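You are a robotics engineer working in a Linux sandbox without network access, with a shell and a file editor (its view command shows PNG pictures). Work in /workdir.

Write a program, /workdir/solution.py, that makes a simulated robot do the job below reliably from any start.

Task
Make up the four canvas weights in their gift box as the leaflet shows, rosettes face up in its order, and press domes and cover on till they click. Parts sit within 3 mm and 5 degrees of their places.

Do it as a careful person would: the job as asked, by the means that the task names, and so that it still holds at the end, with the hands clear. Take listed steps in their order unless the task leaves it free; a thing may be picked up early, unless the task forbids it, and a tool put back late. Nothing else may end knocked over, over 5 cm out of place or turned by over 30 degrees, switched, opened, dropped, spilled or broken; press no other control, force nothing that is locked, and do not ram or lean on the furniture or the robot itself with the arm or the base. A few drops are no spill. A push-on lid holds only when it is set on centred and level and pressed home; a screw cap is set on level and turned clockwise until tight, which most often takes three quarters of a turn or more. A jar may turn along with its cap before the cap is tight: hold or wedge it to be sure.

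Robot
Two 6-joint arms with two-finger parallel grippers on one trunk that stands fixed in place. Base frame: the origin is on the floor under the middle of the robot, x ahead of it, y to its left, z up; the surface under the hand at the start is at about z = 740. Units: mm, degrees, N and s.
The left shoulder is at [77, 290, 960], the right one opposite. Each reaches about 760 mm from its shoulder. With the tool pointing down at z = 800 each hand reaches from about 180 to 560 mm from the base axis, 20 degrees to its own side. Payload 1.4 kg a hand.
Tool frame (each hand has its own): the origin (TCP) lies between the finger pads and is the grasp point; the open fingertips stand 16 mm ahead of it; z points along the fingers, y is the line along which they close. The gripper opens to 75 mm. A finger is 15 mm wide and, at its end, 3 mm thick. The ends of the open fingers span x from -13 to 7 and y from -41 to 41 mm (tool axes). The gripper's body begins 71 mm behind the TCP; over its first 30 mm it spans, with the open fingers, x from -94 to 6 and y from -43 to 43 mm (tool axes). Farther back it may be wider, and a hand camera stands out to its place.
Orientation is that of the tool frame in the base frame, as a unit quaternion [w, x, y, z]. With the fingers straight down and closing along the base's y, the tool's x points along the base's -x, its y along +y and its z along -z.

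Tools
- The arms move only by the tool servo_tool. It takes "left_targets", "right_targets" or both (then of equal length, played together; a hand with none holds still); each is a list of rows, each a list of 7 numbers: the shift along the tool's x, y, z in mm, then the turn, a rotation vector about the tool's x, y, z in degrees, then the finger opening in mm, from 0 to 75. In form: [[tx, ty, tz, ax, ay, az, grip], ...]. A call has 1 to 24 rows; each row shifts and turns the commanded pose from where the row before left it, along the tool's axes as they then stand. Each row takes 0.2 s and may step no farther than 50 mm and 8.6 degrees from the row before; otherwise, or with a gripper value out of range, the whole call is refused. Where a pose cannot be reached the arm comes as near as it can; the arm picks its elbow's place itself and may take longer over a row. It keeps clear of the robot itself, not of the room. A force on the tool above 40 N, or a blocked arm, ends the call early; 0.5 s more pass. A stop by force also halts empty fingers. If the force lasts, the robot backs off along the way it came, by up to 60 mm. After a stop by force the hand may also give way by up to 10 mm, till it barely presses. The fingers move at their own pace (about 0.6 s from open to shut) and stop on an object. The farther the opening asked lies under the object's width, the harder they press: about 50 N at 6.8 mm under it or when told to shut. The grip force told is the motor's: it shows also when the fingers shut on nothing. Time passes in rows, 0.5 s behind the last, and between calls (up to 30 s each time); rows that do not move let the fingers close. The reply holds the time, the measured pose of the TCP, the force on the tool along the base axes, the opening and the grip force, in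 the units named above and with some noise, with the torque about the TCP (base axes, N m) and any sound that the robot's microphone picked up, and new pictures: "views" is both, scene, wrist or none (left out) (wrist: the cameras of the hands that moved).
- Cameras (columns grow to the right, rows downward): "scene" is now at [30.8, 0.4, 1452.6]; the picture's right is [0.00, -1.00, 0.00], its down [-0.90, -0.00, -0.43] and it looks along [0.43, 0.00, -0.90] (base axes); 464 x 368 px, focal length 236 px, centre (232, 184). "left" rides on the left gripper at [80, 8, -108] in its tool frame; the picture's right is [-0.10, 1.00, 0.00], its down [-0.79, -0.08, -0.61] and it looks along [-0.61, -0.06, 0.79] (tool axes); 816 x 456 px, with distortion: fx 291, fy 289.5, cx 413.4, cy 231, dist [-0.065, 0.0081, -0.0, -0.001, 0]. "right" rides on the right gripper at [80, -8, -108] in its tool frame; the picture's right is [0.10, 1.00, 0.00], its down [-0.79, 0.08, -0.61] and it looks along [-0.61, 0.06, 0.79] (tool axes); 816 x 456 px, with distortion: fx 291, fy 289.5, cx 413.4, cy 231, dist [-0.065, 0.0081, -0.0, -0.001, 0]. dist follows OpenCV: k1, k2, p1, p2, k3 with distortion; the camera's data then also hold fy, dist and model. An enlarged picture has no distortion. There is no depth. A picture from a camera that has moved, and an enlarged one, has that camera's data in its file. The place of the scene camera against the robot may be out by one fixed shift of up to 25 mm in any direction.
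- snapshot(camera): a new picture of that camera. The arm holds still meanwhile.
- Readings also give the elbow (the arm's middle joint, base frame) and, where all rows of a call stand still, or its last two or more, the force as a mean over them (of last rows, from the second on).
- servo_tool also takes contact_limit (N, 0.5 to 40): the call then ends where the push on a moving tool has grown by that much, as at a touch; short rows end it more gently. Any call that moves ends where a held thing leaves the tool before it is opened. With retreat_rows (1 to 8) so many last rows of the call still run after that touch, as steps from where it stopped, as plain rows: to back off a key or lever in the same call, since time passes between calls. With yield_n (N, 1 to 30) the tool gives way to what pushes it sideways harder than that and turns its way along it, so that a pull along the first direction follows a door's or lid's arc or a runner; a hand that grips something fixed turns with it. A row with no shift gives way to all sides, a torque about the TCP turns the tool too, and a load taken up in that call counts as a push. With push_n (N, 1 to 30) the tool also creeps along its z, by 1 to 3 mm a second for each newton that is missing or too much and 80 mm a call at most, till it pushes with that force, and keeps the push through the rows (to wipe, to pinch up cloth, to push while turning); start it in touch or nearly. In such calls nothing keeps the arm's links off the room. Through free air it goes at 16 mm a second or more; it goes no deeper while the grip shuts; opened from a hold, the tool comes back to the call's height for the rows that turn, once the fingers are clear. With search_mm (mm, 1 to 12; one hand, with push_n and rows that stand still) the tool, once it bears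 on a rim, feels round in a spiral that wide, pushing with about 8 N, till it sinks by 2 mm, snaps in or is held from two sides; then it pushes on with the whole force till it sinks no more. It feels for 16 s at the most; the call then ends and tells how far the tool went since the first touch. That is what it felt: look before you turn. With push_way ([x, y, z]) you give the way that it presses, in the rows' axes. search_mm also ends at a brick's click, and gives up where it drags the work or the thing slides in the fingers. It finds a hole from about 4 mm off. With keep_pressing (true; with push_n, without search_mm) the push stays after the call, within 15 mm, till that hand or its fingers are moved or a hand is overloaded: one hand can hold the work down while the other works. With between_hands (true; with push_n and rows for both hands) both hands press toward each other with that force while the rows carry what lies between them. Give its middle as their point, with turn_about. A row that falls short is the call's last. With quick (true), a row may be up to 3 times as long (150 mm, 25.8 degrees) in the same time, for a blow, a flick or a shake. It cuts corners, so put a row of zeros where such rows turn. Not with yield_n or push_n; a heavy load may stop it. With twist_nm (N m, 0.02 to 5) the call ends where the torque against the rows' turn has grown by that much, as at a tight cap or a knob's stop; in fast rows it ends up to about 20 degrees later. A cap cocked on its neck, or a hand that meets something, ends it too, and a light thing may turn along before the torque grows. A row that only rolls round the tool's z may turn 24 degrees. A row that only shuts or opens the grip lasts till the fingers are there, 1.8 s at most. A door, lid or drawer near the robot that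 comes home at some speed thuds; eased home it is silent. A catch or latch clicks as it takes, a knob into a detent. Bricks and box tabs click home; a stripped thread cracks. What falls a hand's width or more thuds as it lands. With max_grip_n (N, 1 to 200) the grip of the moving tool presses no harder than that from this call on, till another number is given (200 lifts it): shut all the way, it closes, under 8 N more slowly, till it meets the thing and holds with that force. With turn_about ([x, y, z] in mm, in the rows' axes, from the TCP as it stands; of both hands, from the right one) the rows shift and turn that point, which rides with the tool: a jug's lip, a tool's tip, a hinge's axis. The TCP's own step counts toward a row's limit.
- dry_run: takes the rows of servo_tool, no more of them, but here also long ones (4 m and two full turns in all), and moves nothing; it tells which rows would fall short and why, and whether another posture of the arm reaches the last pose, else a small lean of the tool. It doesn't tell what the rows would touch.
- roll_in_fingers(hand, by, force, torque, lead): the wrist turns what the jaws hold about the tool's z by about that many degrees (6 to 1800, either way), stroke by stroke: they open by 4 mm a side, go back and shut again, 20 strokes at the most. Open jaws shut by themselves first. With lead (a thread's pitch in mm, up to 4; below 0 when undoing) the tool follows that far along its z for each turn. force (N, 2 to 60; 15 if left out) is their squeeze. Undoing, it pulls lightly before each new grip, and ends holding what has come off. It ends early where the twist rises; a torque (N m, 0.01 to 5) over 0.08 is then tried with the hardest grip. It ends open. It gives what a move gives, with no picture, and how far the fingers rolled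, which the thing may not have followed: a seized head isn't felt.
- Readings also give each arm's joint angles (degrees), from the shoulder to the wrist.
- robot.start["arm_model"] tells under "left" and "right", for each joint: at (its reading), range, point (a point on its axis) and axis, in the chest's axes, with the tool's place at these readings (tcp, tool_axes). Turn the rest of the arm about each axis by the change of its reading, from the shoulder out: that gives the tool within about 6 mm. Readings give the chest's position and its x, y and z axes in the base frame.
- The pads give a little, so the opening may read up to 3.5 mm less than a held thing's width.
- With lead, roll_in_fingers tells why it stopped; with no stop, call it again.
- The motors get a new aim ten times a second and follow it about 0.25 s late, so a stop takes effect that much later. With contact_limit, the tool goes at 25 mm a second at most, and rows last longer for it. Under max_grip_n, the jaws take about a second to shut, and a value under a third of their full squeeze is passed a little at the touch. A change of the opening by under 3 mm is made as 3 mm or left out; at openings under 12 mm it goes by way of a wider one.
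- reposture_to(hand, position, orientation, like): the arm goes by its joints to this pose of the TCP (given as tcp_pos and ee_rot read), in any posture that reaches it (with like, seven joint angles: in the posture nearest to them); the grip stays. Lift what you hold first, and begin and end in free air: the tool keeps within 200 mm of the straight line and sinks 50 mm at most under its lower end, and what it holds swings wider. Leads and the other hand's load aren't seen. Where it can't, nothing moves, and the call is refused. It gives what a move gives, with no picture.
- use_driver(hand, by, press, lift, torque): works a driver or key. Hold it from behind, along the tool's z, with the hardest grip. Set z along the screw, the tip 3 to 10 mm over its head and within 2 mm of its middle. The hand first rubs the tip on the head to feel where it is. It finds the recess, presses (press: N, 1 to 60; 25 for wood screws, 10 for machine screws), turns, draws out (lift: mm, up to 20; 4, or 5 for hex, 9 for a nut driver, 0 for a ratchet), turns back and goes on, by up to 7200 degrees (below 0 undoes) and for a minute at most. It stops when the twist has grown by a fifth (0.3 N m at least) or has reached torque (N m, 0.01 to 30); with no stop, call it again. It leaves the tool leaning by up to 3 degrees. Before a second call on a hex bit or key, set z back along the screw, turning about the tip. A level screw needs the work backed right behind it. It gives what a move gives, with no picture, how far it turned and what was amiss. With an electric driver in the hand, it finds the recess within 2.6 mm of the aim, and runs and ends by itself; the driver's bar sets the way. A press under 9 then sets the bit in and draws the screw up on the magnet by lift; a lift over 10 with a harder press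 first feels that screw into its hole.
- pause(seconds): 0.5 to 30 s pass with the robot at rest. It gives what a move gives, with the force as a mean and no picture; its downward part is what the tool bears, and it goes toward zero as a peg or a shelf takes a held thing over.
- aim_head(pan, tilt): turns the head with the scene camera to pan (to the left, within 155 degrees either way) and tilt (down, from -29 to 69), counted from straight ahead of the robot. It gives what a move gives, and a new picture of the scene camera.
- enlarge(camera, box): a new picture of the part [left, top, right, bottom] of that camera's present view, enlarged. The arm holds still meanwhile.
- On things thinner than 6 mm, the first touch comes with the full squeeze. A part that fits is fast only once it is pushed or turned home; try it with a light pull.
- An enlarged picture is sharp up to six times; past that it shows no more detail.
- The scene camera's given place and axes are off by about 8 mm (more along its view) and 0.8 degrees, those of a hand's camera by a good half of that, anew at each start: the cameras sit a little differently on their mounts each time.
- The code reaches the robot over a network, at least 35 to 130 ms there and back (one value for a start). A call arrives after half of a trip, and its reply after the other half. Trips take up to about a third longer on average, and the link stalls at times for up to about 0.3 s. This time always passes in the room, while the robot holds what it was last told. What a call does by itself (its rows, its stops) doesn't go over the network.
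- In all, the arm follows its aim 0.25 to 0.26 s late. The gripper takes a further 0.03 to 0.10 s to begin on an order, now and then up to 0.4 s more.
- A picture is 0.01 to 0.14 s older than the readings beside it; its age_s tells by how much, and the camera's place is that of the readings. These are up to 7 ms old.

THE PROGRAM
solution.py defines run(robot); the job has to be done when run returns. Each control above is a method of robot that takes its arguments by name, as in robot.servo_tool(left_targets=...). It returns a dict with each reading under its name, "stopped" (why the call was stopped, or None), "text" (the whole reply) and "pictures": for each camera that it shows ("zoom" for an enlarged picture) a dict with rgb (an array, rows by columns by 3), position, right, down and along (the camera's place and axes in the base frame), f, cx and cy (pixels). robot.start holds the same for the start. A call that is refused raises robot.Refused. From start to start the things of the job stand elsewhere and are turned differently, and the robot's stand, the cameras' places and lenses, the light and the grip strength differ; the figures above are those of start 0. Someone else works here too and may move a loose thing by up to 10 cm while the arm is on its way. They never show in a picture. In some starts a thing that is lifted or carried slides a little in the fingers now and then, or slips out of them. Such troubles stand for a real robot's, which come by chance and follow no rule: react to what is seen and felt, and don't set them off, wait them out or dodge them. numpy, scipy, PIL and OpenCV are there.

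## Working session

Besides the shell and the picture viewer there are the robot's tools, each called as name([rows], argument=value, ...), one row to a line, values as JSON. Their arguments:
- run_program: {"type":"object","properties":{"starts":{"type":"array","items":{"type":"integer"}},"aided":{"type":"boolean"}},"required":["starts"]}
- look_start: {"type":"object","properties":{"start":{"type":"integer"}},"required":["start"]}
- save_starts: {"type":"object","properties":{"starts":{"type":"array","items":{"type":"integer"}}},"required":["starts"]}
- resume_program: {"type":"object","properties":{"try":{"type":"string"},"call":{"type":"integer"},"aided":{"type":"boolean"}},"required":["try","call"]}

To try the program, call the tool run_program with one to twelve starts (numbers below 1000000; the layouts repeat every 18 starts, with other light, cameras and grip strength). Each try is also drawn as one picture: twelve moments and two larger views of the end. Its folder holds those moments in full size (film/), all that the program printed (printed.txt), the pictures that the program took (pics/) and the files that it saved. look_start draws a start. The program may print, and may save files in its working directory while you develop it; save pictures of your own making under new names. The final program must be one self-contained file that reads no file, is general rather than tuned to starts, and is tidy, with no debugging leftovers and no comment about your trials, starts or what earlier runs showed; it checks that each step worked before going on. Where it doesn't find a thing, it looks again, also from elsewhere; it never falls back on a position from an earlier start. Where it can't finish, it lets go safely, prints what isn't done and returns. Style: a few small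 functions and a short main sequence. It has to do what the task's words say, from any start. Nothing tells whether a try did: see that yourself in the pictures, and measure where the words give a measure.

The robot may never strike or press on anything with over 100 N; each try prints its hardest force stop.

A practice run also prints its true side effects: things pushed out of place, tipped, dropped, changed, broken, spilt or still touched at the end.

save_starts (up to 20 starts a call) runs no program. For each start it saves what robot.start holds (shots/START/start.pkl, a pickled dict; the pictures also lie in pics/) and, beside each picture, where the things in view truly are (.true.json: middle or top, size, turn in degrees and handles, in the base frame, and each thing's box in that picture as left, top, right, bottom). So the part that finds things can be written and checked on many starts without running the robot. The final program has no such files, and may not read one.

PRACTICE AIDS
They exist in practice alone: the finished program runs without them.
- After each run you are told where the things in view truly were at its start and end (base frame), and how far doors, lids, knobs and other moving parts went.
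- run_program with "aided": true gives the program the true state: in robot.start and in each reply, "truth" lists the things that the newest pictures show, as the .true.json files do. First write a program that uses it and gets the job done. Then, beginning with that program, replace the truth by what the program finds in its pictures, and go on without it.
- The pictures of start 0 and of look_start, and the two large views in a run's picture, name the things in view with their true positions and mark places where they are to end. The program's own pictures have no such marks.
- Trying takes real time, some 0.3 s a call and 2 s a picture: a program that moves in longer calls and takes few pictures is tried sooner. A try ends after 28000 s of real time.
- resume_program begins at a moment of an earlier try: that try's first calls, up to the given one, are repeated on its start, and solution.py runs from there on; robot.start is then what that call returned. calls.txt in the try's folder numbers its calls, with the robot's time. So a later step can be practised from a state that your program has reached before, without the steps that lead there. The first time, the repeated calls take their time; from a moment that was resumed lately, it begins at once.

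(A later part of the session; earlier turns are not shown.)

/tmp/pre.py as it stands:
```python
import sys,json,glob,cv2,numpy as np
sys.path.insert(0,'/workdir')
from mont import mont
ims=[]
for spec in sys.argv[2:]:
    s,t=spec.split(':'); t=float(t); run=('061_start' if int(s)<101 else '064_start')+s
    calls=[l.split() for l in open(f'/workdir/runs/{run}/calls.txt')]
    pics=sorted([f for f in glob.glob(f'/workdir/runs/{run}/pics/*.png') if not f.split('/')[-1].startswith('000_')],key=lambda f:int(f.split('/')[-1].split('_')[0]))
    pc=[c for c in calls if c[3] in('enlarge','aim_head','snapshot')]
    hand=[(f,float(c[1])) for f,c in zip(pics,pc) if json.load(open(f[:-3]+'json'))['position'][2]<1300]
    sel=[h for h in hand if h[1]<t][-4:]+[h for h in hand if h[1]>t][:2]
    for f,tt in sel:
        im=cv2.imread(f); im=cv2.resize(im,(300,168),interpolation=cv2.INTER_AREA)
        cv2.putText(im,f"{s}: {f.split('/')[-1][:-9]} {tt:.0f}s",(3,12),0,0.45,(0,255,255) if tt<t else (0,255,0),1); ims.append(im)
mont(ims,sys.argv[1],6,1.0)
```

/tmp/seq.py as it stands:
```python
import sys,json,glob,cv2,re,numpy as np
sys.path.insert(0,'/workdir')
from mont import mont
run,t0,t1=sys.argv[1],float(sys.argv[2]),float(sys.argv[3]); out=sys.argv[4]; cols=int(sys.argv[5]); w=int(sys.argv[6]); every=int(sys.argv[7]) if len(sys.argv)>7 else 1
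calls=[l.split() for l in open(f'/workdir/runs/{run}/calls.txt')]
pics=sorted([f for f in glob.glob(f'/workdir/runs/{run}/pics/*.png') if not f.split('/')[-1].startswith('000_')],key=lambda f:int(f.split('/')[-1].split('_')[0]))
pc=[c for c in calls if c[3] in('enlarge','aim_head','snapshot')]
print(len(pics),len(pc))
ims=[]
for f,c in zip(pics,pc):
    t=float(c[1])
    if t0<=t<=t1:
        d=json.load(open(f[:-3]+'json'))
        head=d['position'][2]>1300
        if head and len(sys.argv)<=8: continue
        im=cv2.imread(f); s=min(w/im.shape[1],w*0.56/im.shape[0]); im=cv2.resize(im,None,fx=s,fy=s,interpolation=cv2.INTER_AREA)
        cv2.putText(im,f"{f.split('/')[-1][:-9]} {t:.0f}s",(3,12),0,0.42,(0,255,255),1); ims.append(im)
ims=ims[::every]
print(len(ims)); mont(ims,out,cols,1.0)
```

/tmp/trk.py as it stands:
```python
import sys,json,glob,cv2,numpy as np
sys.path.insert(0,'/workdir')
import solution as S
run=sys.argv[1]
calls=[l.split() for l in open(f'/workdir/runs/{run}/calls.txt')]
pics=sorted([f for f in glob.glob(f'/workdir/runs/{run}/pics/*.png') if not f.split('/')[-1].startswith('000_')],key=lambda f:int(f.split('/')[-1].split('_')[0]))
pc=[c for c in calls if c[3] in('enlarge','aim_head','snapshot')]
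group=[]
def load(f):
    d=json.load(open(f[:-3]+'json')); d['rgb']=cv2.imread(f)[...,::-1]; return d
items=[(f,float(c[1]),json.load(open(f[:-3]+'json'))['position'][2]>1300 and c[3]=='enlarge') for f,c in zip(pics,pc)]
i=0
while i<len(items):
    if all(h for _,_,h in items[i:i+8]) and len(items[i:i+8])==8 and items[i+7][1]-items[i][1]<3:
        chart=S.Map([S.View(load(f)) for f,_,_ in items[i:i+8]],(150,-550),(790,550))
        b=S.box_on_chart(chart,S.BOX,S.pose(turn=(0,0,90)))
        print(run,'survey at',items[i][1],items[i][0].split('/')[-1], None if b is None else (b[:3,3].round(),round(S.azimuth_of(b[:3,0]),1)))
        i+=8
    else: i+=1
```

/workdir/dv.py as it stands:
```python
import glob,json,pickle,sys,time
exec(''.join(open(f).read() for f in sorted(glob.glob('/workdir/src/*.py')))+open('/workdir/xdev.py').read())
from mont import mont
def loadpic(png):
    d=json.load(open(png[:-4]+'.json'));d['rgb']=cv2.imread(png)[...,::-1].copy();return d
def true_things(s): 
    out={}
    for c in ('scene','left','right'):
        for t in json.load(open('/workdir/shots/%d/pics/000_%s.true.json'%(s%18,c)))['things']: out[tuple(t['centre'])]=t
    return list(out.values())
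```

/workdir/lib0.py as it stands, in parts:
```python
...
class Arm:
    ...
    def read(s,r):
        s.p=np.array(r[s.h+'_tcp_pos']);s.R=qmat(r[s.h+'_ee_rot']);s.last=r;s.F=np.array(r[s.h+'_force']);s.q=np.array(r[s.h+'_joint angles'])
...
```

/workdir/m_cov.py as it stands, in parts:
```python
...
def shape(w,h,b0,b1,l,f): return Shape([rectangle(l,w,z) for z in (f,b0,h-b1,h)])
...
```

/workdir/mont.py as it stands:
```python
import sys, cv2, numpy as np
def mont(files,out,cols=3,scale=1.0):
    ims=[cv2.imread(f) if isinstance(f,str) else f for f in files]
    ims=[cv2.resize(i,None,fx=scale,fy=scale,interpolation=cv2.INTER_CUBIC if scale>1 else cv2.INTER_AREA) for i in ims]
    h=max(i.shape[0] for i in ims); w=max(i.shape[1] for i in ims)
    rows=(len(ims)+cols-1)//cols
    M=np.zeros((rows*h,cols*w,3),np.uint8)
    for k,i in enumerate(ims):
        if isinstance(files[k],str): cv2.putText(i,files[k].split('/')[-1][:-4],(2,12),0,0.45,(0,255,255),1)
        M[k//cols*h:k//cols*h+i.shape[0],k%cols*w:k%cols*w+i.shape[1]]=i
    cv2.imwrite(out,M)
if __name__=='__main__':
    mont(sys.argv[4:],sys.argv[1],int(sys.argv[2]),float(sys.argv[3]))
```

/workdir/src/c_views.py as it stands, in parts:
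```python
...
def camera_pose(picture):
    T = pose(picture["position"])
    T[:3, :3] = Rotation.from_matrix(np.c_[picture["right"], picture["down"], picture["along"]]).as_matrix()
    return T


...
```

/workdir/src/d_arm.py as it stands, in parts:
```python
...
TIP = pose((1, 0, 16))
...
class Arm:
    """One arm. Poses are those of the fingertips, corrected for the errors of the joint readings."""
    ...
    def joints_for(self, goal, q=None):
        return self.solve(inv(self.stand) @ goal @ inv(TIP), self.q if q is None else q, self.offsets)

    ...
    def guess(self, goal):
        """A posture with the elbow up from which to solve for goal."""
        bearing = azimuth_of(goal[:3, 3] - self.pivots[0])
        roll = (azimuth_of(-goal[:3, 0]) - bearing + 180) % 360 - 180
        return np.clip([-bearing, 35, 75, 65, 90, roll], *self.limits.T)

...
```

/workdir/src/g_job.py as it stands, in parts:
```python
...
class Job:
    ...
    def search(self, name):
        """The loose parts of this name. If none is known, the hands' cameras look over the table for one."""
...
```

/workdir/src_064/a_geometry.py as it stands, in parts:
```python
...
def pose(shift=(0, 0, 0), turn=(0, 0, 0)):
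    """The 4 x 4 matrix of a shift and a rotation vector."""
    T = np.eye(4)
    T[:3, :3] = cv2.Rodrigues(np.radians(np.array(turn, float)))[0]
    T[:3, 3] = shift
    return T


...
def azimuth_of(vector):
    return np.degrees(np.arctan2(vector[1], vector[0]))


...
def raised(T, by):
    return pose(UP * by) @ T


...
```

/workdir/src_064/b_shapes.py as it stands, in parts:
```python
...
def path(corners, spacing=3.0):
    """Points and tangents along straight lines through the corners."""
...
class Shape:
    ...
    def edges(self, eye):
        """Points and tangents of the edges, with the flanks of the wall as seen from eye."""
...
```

View /tmp/s127.jpg

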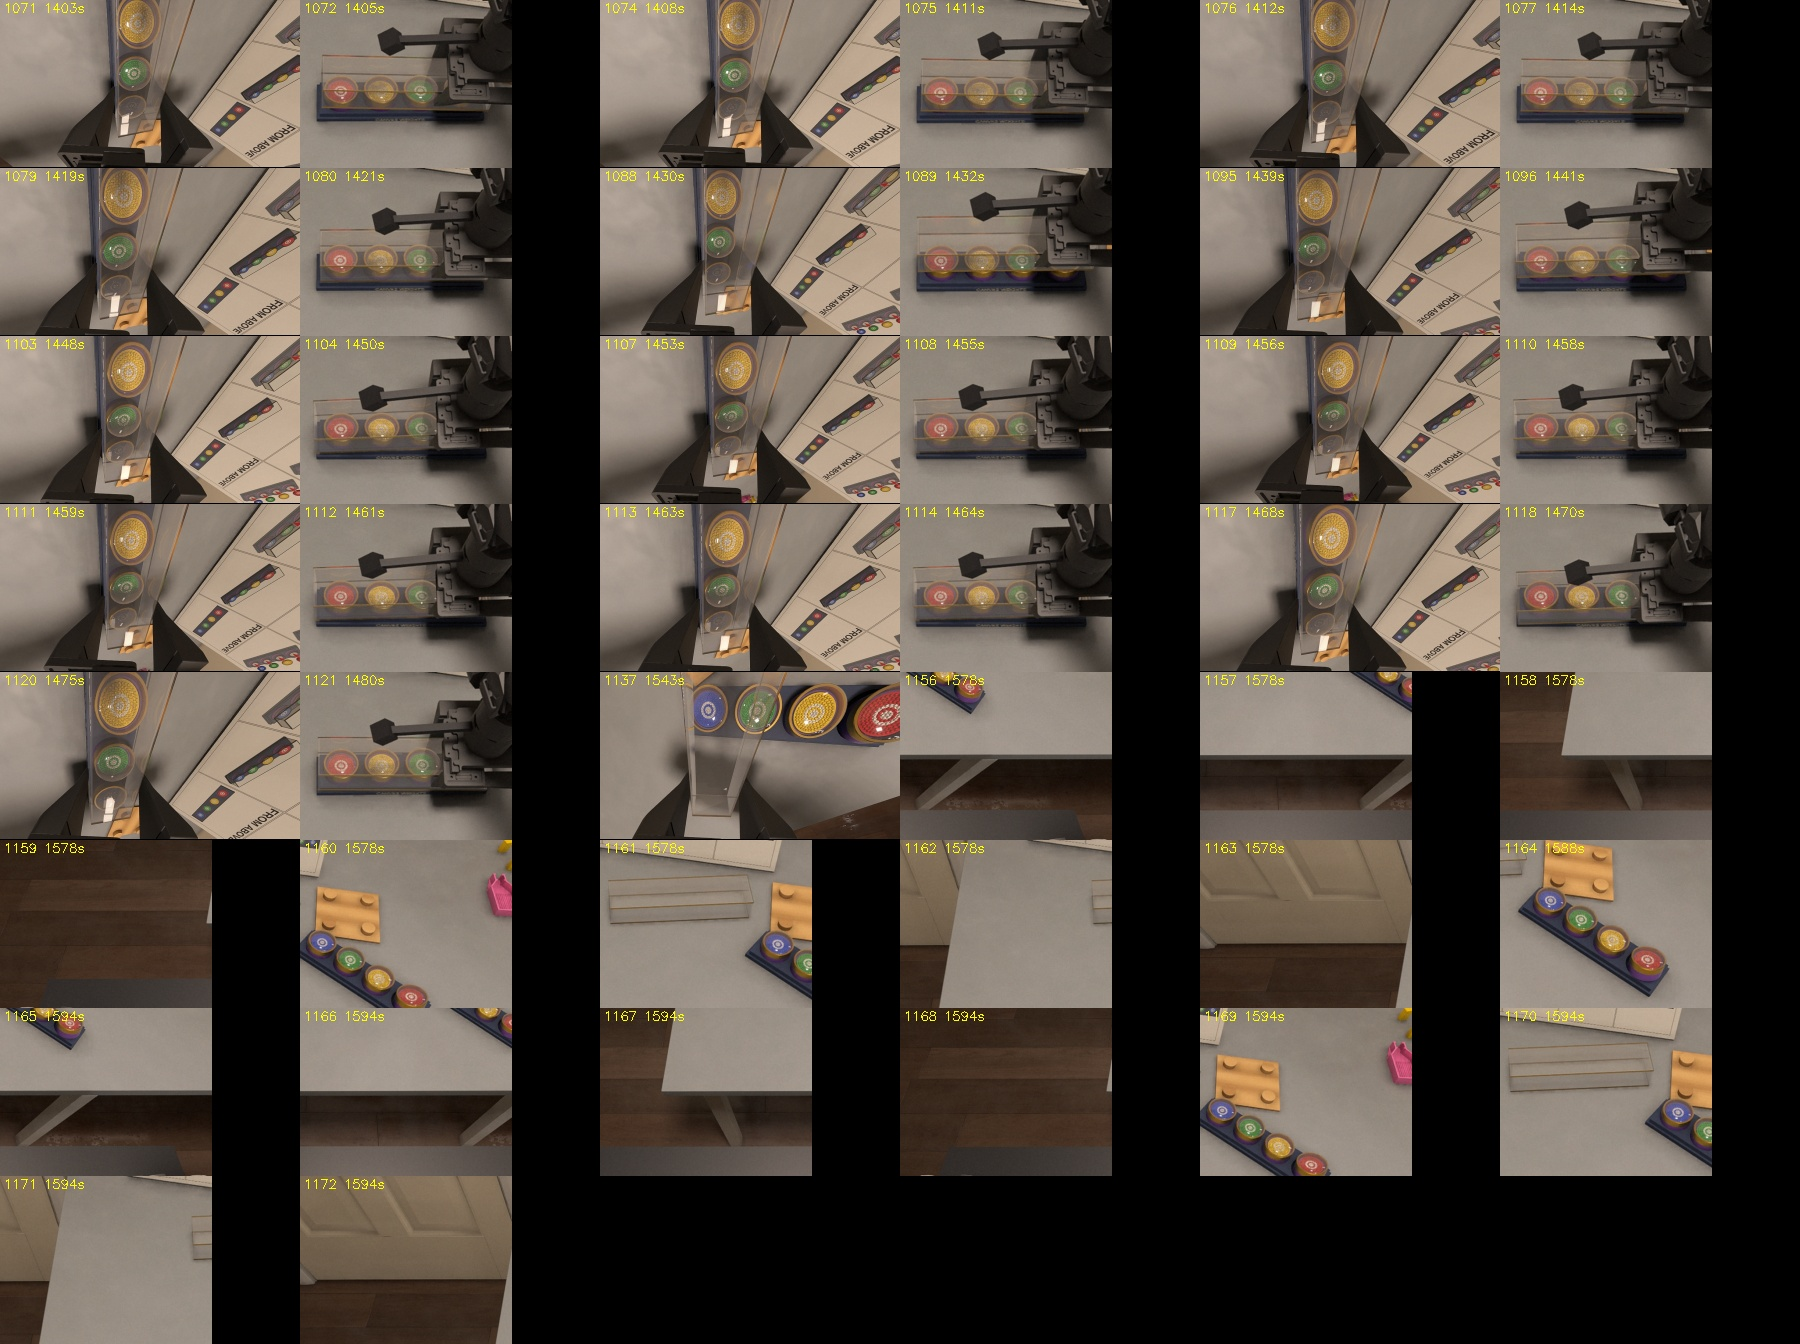

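```bash
cd /workdir && cat > /tmp/r127.py <<'EOF'
import sys; sys.path.insert(0,'/workdir')
from dv import *
class R: start=pickle.load(open('shots/1/start.pkl','rb'))
a=Arm(R,'right'); print('limits',a.limits.T)
def tip_of(k):
    d=loadpic(f'runs/067_start127/pics/{k}_zoom.png')
    return camera_pose(d)@inv(camera_pose(a.lens))@a.first_read@TIP
for k in (1071,1079,1088,1095,1103,1117,1120,1137):
    T=tip_of(k); g=a.guess(T); q,m=a.joints_for(T,g)
    print(k,T[:3,3],'az',round(azimuth_of(-T[:3,0])),'z',T[:3,2].round(2).tolist(),'guess',g,'q',q,'miss',round(m,1))
T=tip_of(1120); rng=np.random.default_rng(0)
q0=a.joints_for(T,a.guess(T))[0]; bad=0
for i in range(300):
    G=raised(T,54)@pose(rng.normal(0,4,3),rng.normal(0,2.5,3))
    q,m=a.joints_for(G,a.guess(G)); q2,m2=a.joints_for(G,q0)
    if abs(q-q0).max()>40:
        bad+=1
        if bad<6: print('from guess',q,round(m,1),'from here',q2,round(m2,1))
print('far solutions',bad,'of 300')
EOF
python3 /tmp/r127.py
```

```text
limits [[-148.  -88.    2.  -88.    2. -118.]
 [ 173.  118.  175.   88.  178.  118.]]
1071 [ 545.6 -139.8  781.9] az -88 z [0.24, 0.08, -0.97] guess [ -18.2   35.    75.    65.    90.  -106.3] q [ 12.9  46.4  84.5  34.4  88.8 101.6] miss 0.0
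1079 [ 543.6 -136.   776.7] az -88 z [0.3, 0.05, -0.95] guess [ -18.7   35.    75.    65.    90.  -106.5] q [ 14.3  44.7  89.6  28.3  91.6 102.2] miss 0.0
1088 [ 541.4 -132.1  809.4] az -88 z [0.31, 0.04, -0.95] guess [ -19.2   35.    75.    65.    90.  -107. ] q [ 15.2  40.6  88.6  32.8  92.5 102.9] miss 0.0
1095 [ 543.3 -130.4  796.3] az -88 z [0.32, 0.01, -0.95] guess [ -19.3   35.    75.    65.    90.  -107.2] q [ 16.   42.2  88.9  30.8  94.3 103.1] miss 0.0
1103 [ 540.5 -127.9  786. ] az -88 z [0.36, -0.01, -0.93] guess [ -19.7   35.    75.    65.    90.  -107.3] q [ 17.2  41.6  93.2  25.2  96.8 103.3] miss 0.0
1117 [ 540.4 -133.8  778.2] az -88 z [0.38, 0.0, -0.93] guess [ -19.1   35.    75.    65.    90.  -106.7] q [ 16.2  41.5  96.2  21.   95.8 102.6] miss 0.0
1120 [ 541.3 -135.4  772. ] az -88 z [0.31, 0.04, -0.95] guess [ -18.9   35.    75.    65.    90.  -106.9] q [ 14.7  44.4  91.5  26.1  92.1 102.6] miss 0.0
1137 [ 474.3 -214.4  789.9] az 134 z [0.31, 0.0, -0.95] guess [-11.6  35.   75.   65.   90.  118. ] q [ 13.9  18.6 140.2   4.   93.7 118. ] miss 429.0
from guess [  19.9   27.   112.2   28.3   96.3 -118. ] 465.5 from here [ 15.3  41.9  81.5  43.   94.4 107.3] 0.0
from guess [  19.1   25.6  119.1   16.    92.2 -118. ] 465.6 from here [ 14.   38.3  90.1  31.9  88.6 106.9] 0.0
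from guess [  21.2   26.2  121.4   10.9   98.  -118. ] 470.9 from here [ 15.9  36.4  94.2  26.1  93.8 105.2] 0.0
from guess [  21.4   26.5  120.4   14.1   98.6 -118. ] 467.2 from here [ 16.3  37.3  93.1  28.9  95.1 106.3] 0.0
from guess [  19.1   26.7  112.9   26.9   95.3 -118. ] 466.9 from here [ 14.5  41.5  82.2  41.9  93.1 106.8] 0.0
far solutions 66 of 300
```

```bash
cd /workdir && sed -i "s/run=('061_start' if int(s)<101 else '064_start')+s/run=sorted(glob.glob(f'\/workdir\/runs\/*_start{s}'))[-1].split('\/')[-1]/" /tmp/pre.py && for s in 116 117 118 120 121 122 123 124 125 126; do python3 /tmp/trk.py 067_start$s | tail -n +2; done | sed 's/np.float64//; s/array//'; python3 /tmp/pre.py /tmp/p127.jpg 127:418.5 127:512.2 127:658.2 127:869.8 119:707.4
```

```text
067_start116 survey at 80.7 059_zoom.png (([443., 127., 754.]), (85.1))
067_start116 survey at 120.9 091_zoom.png (([443., 127., 754.]), (85.1))
067_start116 survey at 318.9 251_zoom.png (([443., 127., 755.]), (85.2))
067_start116 survey at 479.9 386_zoom.png (([443., 127., 754.]), (85.2))
067_start116 survey at 1224.5 925_zoom.png (([447., 126., 761.]), (85.3))
067_start117 survey at 89.5 067_zoom.png (([448., 109., 758.]), (92.7))
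067_start118 survey at 93.5 072_zoom.png (([389., -10., 753.]), (91.8))
067_start120 survey at 98.9 074_zoom.png (([413.,  39., 740.]), (132.2))
067_start120 survey at 375.1 306_zoom.png (([413.,  39., 740.]), (132.2))
067_start121 survey at 92.4 071_zoom.png (([345., -63., 750.]), (92.1))
067_start121 survey at 1046.2 855_zoom.png (([342., -64., 754.]), (91.8))
067_start122 survey at 98.5 073_zoom.png (([461.,  40., 745.]), (94.1))
067_start122 survey at 633.9 575_zoom.png (([460.,  40., 745.]), (94.2))
067_start122 survey at 1273.9 1068_zoom.png (([468.,  41., 745.]), (94.3))
067_start123 survey at 100.4 074_zoom.png (([427.,   1., 735.]), (87.8))
067_start123 survey at 272.8 209_zoom.png (([427.,   1., 735.]), (87.8))
067_start124 survey at 98.8 072_zoom.png (([377., 135., 756.]), (94.0))
067_start125 survey at 89.0 066_zoom.png (([420., 140., 754.]), (55.6))
067_start126 survey at 89.8 071_zoom.png (([386.,  36., 747.]), (88.3))
067_start126 survey at 479.4 416_zoom.png (([386.,  36., 747.]), (88.3))
```

View /tmp/p127.jpg

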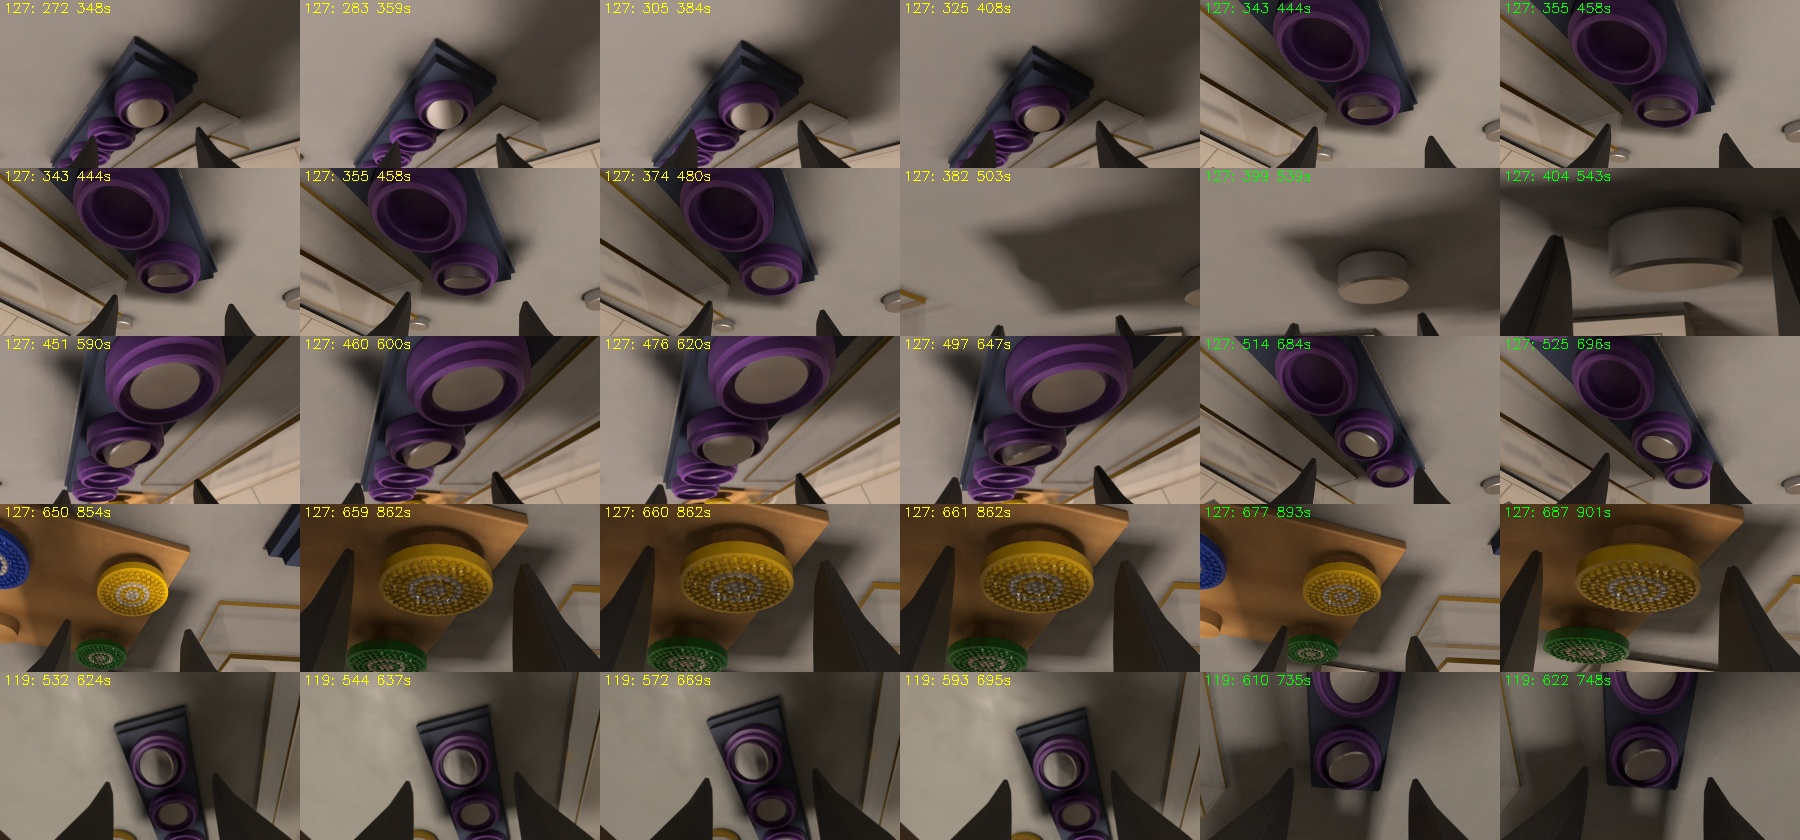

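```bash
cd /workdir && cat > m_rel3.py <<'EOF'
import re,glob,sys,numpy as np
rows=[]
for f in sorted(glob.glob('runs/0[4-9]*/log.txt')):
    if int(f.split('/')[1][:3])<int(sys.argv[1]): continue
    L=open(f).read().split('\n'); name=None;n=0
    for i,l in enumerate(L):
        m=re.search(r'== (\w+) (-?\d+) (\w+) (\S+) (-?\d+)',l)
        if m: name,tilt,n,side=m.group(1),int(m.group(5)),0,m.group(3)
        if name=='slug' and 'shell=' in l: n+=1
        if name=='slug' and 'shell=' in l and 'miss=' in l and i+1<len(L) and 'shell=' not in L[i+1] and 'RES' in L[i+1]:
            miss=[float(v) for v in re.findall(r'miss=\[([^\]]*)\]',l)[-1].split()]
            mv=re.search(r'moved=\[([^\]]*)\]',L[i+1])
            move=np.hypot(*[float(v) for v in mv.group(1).split()][:2]) if mv else 99
            j=i+1;rub=rock=0
            while j<len(L) and '==' not in L[j]: rub+='rub' in L[j];rock+='rock' in L[j];j+=1
            rows.append((tilt,n,miss[2],np.hypot(*miss[:2]),move,rub,rock,f.split('/')[1],side,i))
A=np.array([r[:7] for r in rows],float);print(len(rows),'rubbed',(A[:,5]>0).sum(),'rocked',(A[:,6]>0).sum())
def tab(name,col,edges):
    for lo,hi in zip(edges,edges[1:]):
        k=(A[:,col]>=lo)&(A[:,col]<hi); print(name,lo,hi,'n',k.sum(),'rub',(A[k,5]>0).sum(),'rock',(A[k,6]>0).sum(),'moved>4',(A[k,4]>4).sum())
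tab('tilt',0,(-40,-15,-5,5,15,25,32,38,50));tab('z',2,(-9,-1,-.5,0,.5,1,9));tab('xy',3,(0,.3,.5,.7,.9,2));tab('looks',1,(1,3,4,5,7,20))
for r in rows:
    if r[5] or r[6]: print([round(float(v),1) for v in r[:7]],r[7:])
EOF
python3 m_rel3.py 43; python3 /tmp/seq.py 067_start127 295 350 /tmp/a.jpg 6 300;python3 /tmp/seq.py 067_start127 545 601 /tmp/b.jpg 6 300; python3 /tmp/seq.py 067_start119 570 630 /tmp/c.jpg 6 300; python3 - <<'EOF'
import cv2,numpy as np
ims=[cv2.imread(f'/tmp/{k}.jpg') for k in 'abc']; w=max(i.shape[1] for i in ims)
cv2.imwrite('/tmp/abc.jpg',np.vstack([np.pad(i,((0,8),(0,w-i.shape[1]),(0,0))) for i in ims]))
EOF
```

```text
161 rubbed 47 rocked 11
tilt -40 -15 n 4 rub 3 rock 2 moved>4 1
tilt -15 -5 n 16 rub 6 rock 2 moved>4 2
tilt -5 5 n 92 rub 22 rock 4 moved>4 2
tilt 5 15 n 7 rub 4 rock 0 moved>4 0
tilt 15 25 n 19 rub 6 rock 1 moved>4 2
tilt 25 32 n 9 rub 1 rock 1 moved>4 2
tilt 32 38 n 6 rub 2 rock 0 moved>4 0
tilt 38 50 n 8 rub 3 rock 1 moved>4 1
z -9 -1 n 10 rub 2 rock 1 moved>4 4
z -1 -0.5 n 22 rub 7 rock 2 moved>4 2
z -0.5 0 n 58 rub 19 rock 6 moved>4 1
z 0 0.5 n 49 rub 12 rock 1 moved>4 1
z 0.5 1 n 18 rub 5 rock 1 moved>4 2
z 1 9 n 4 rub 2 rock 0 moved>4 0
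xy 0 0.3 n 22 rub 3 rock 0 moved>4 3
xy 0.3 0.5 n 41 rub 14 rock 4 moved>4 2
xy 0.5 0.7 n 55 rub 12 rock 2 moved>4 3
xy 0.7 0.9 n 33 rub 13 rock 4 moved>4 1
xy 0.9 2 n 10 rub 5 rock 1 moved>4 1
looks 1 3 n 18 rub 3 rock 0 moved>4 1
looks 3 4 n 43 rub 10 rock 2 moved>4 5
looks 4 5 n 44 rub 14 rock 2 moved>4 1
looks 5 7 n 42 rub 14 rock 5 moved>4 3
looks 7 20 n 14 rub 6 rock 2 moved>4 0
[41.0, 4.0, -0.5, 0.7, 0.5, 1.0, 0.0] ('043_start55', 'left', 36)
[20.0, 3.0, -0.4, 0.5, 2.3, 1.0, 0.0] ('043_start55', 'right', 52)
[0.0, 5.0, -0.5, 0.3, 2.8, 1.0, 0.0] ('043_start59', 'left', 34)
[20.0, 2.0, 0.4, 0.8, 0.7, 1.0, 0.0] ('043_start59', 'left', 50)
[-24.0, 4.0, -0.6, 0.8, 2.0, 1.0, 0.0] ('043_start60', 'left', 40)
[20.0, 4.0, 1.0, 0.3, 1.5, 1.0, 0.0] ('043_start60', 'left', 59)
[0.0, 3.0, -0.7, 0.9, 1.9, 1.0, 0.0] ('043_start61', 'left', 45)
[-12.0, 3.0, 0.8, 0.6, 1.0, 1.0, 0.0] ('043_start62', 'left', 52)
[20.0, 3.0, 0.2, 0.8, 0.7, 1.0, 0.0] ('043_start62', 'left', 60)
[-12.0, 3.0, 0.2, 0.8, 3.5, 1.0, 0.0] ('043_start63', 'left', 36)
[35.0, 3.0, 0.5, 0.8, 0.7, 1.0, 0.0] ('043_start63', 'left', 52)
[0.0, 3.0, -0.5, 0.7, 2.7, 1.0, 0.0] ('043_start69', 'left', 38)
[-12.0, 4.0, -0.1, 0.8, 1.3, 1.0, 0.0] ('043_start69', 'left', 52)
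[0.0, 5.0, 0.8, 0.7, 2.3, 1.0, 0.0] ('043_start70', 'left', 48)
[0.0, 4.0, -0.1, 0.5, 0.8, 1.0, 0.0] ('048_start62', 'left', 95)
[0.0, 5.0, -0.8, 0.4, 2.6, 1.0, 0.0] ('048_start64', 'left', 45)
[-12.0, 5.0, 0.3, 0.0, 2.2, 1.0, 0.0] ('048_start66', 'left', 42)
[0.0, 4.0, -0.2, 0.4, 0.4, 1.0, 0.0] ('048_start66', 'left', 58)
[10.0, 4.0, -3.6, 0.1, 2.4, 1.0, 0.0] ('048_start66', 'left', 67)
[0.0, 6.0, 0.1, 0.4, 1.7, 1.0, 0.0] ('048_start67', 'left', 48)
[41.0, 2.0, 0.2, 0.4, 1.0, 8.0, 0.0] ('048_start73', 'left', 34)
[0.0, 7.0, -0.8, 0.7, 0.2, 11.0, 0.0] ('048_start74', 'left', 38)
[0.0, 6.0, -0.3, 0.9, 1.4, 1.0, 0.0] ('048_start75', 'left', 59)
[0.0, 4.0, 0.0, 0.4, 3.6, 1.0, 0.0] ('048_start76', 'left', 60)
[-24.0, 7.0, -0.3, 0.8, 2.2, 1.0, 2.0] ('058_start77', 'left', 47)
[-32.0, 5.0, 0.1, 0.7, 1.7, 1.0, 1.0] ('058_start78', 'left', 37)
[20.0, 4.0, -0.3, 0.8, 1.3, 1.0, 0.0] ('058_start78', 'right', 53)
[0.0, 8.0, 1.0, 1.0, 1.3, 1.0, 0.0] ('058_start79', 'right', 36)
[-12.0, 3.0, -1.3, 0.3, 6.0, 1.0, 1.0] ('058_start80', 'left', 36)
[0.0, 3.0, -0.3, 0.4, 0.7, 1.0, 1.0] ('058_start81', 'left', 30)
[0.0, 8.0, 0.2, 0.5, 1.7, 1.0, 0.0] ('058_start82', 'left', 42)
[0.0, 4.0, -0.6, 0.3, 2.0, 1.0, 1.0] ('058_start83', 'left', 49)
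[41.0, 8.0, -0.3, 0.7, 1.3, 1.0, 1.0] ('058_start83', 'left', 64)
[0.0, 5.0, -0.3, 0.5, 2.1, 1.0, 1.0] ('058_start84', 'left', 38)
[35.0, 4.0, -0.2, 0.4, 0.8, 1.0, 0.0] ('058_start84', 'left', 49)
[10.0, 5.0, -0.3, 0.3, 1.6, 1.0, 0.0] ('058_start84', 'left', 65)
[0.0, 5.0, -0.4, 0.4, 1.3, 1.0, 2.0] ('058_start85', 'left', 41)
[0.0, 2.0, 0.0, 0.5, 0.8, 1.0, 0.0] ('058_start85', 'left', 52)
[20.0, 6.0, -0.8, 0.6, 1.6, 1.0, 1.0] ('058_start85', 'left', 63)
[0.0, 3.0, -0.1, 0.5, 2.8, 1.0, 0.0] ('058_start86', 'left', 38)
[0.0, 4.0, -0.5, 0.6, 2.7, 1.0, 0.0] ('058_start86', 'left', 50)
[-12.0, 4.0, 0.6, 0.7, 2.1, 1.0, 1.0] ('058_start87', 'left', 61)
[0.0, 7.0, 0.1, 1.0, 1.6, 1.0, 0.0] ('066_start102', 'left', 58)
[10.0, 5.0, 0.1, 0.3, 1.3, 1.0, 0.0] ('066_start102', 'left', 68)
[10.0, 6.0, 0.6, 0.6, 2.4, 1.0, 0.0] ('066_start109', 'right', 55)
[0.0, 4.0, -0.7, 0.4, 0.9, 1.0, 0.0] ('066_start71', 'left', 47)
[28.0, 6.0, -0.1, 0.9, 1.2, 1.0, 1.0] ('066_start71', 'left', 58)
392 392
8
392 392
9
233 233
10
```

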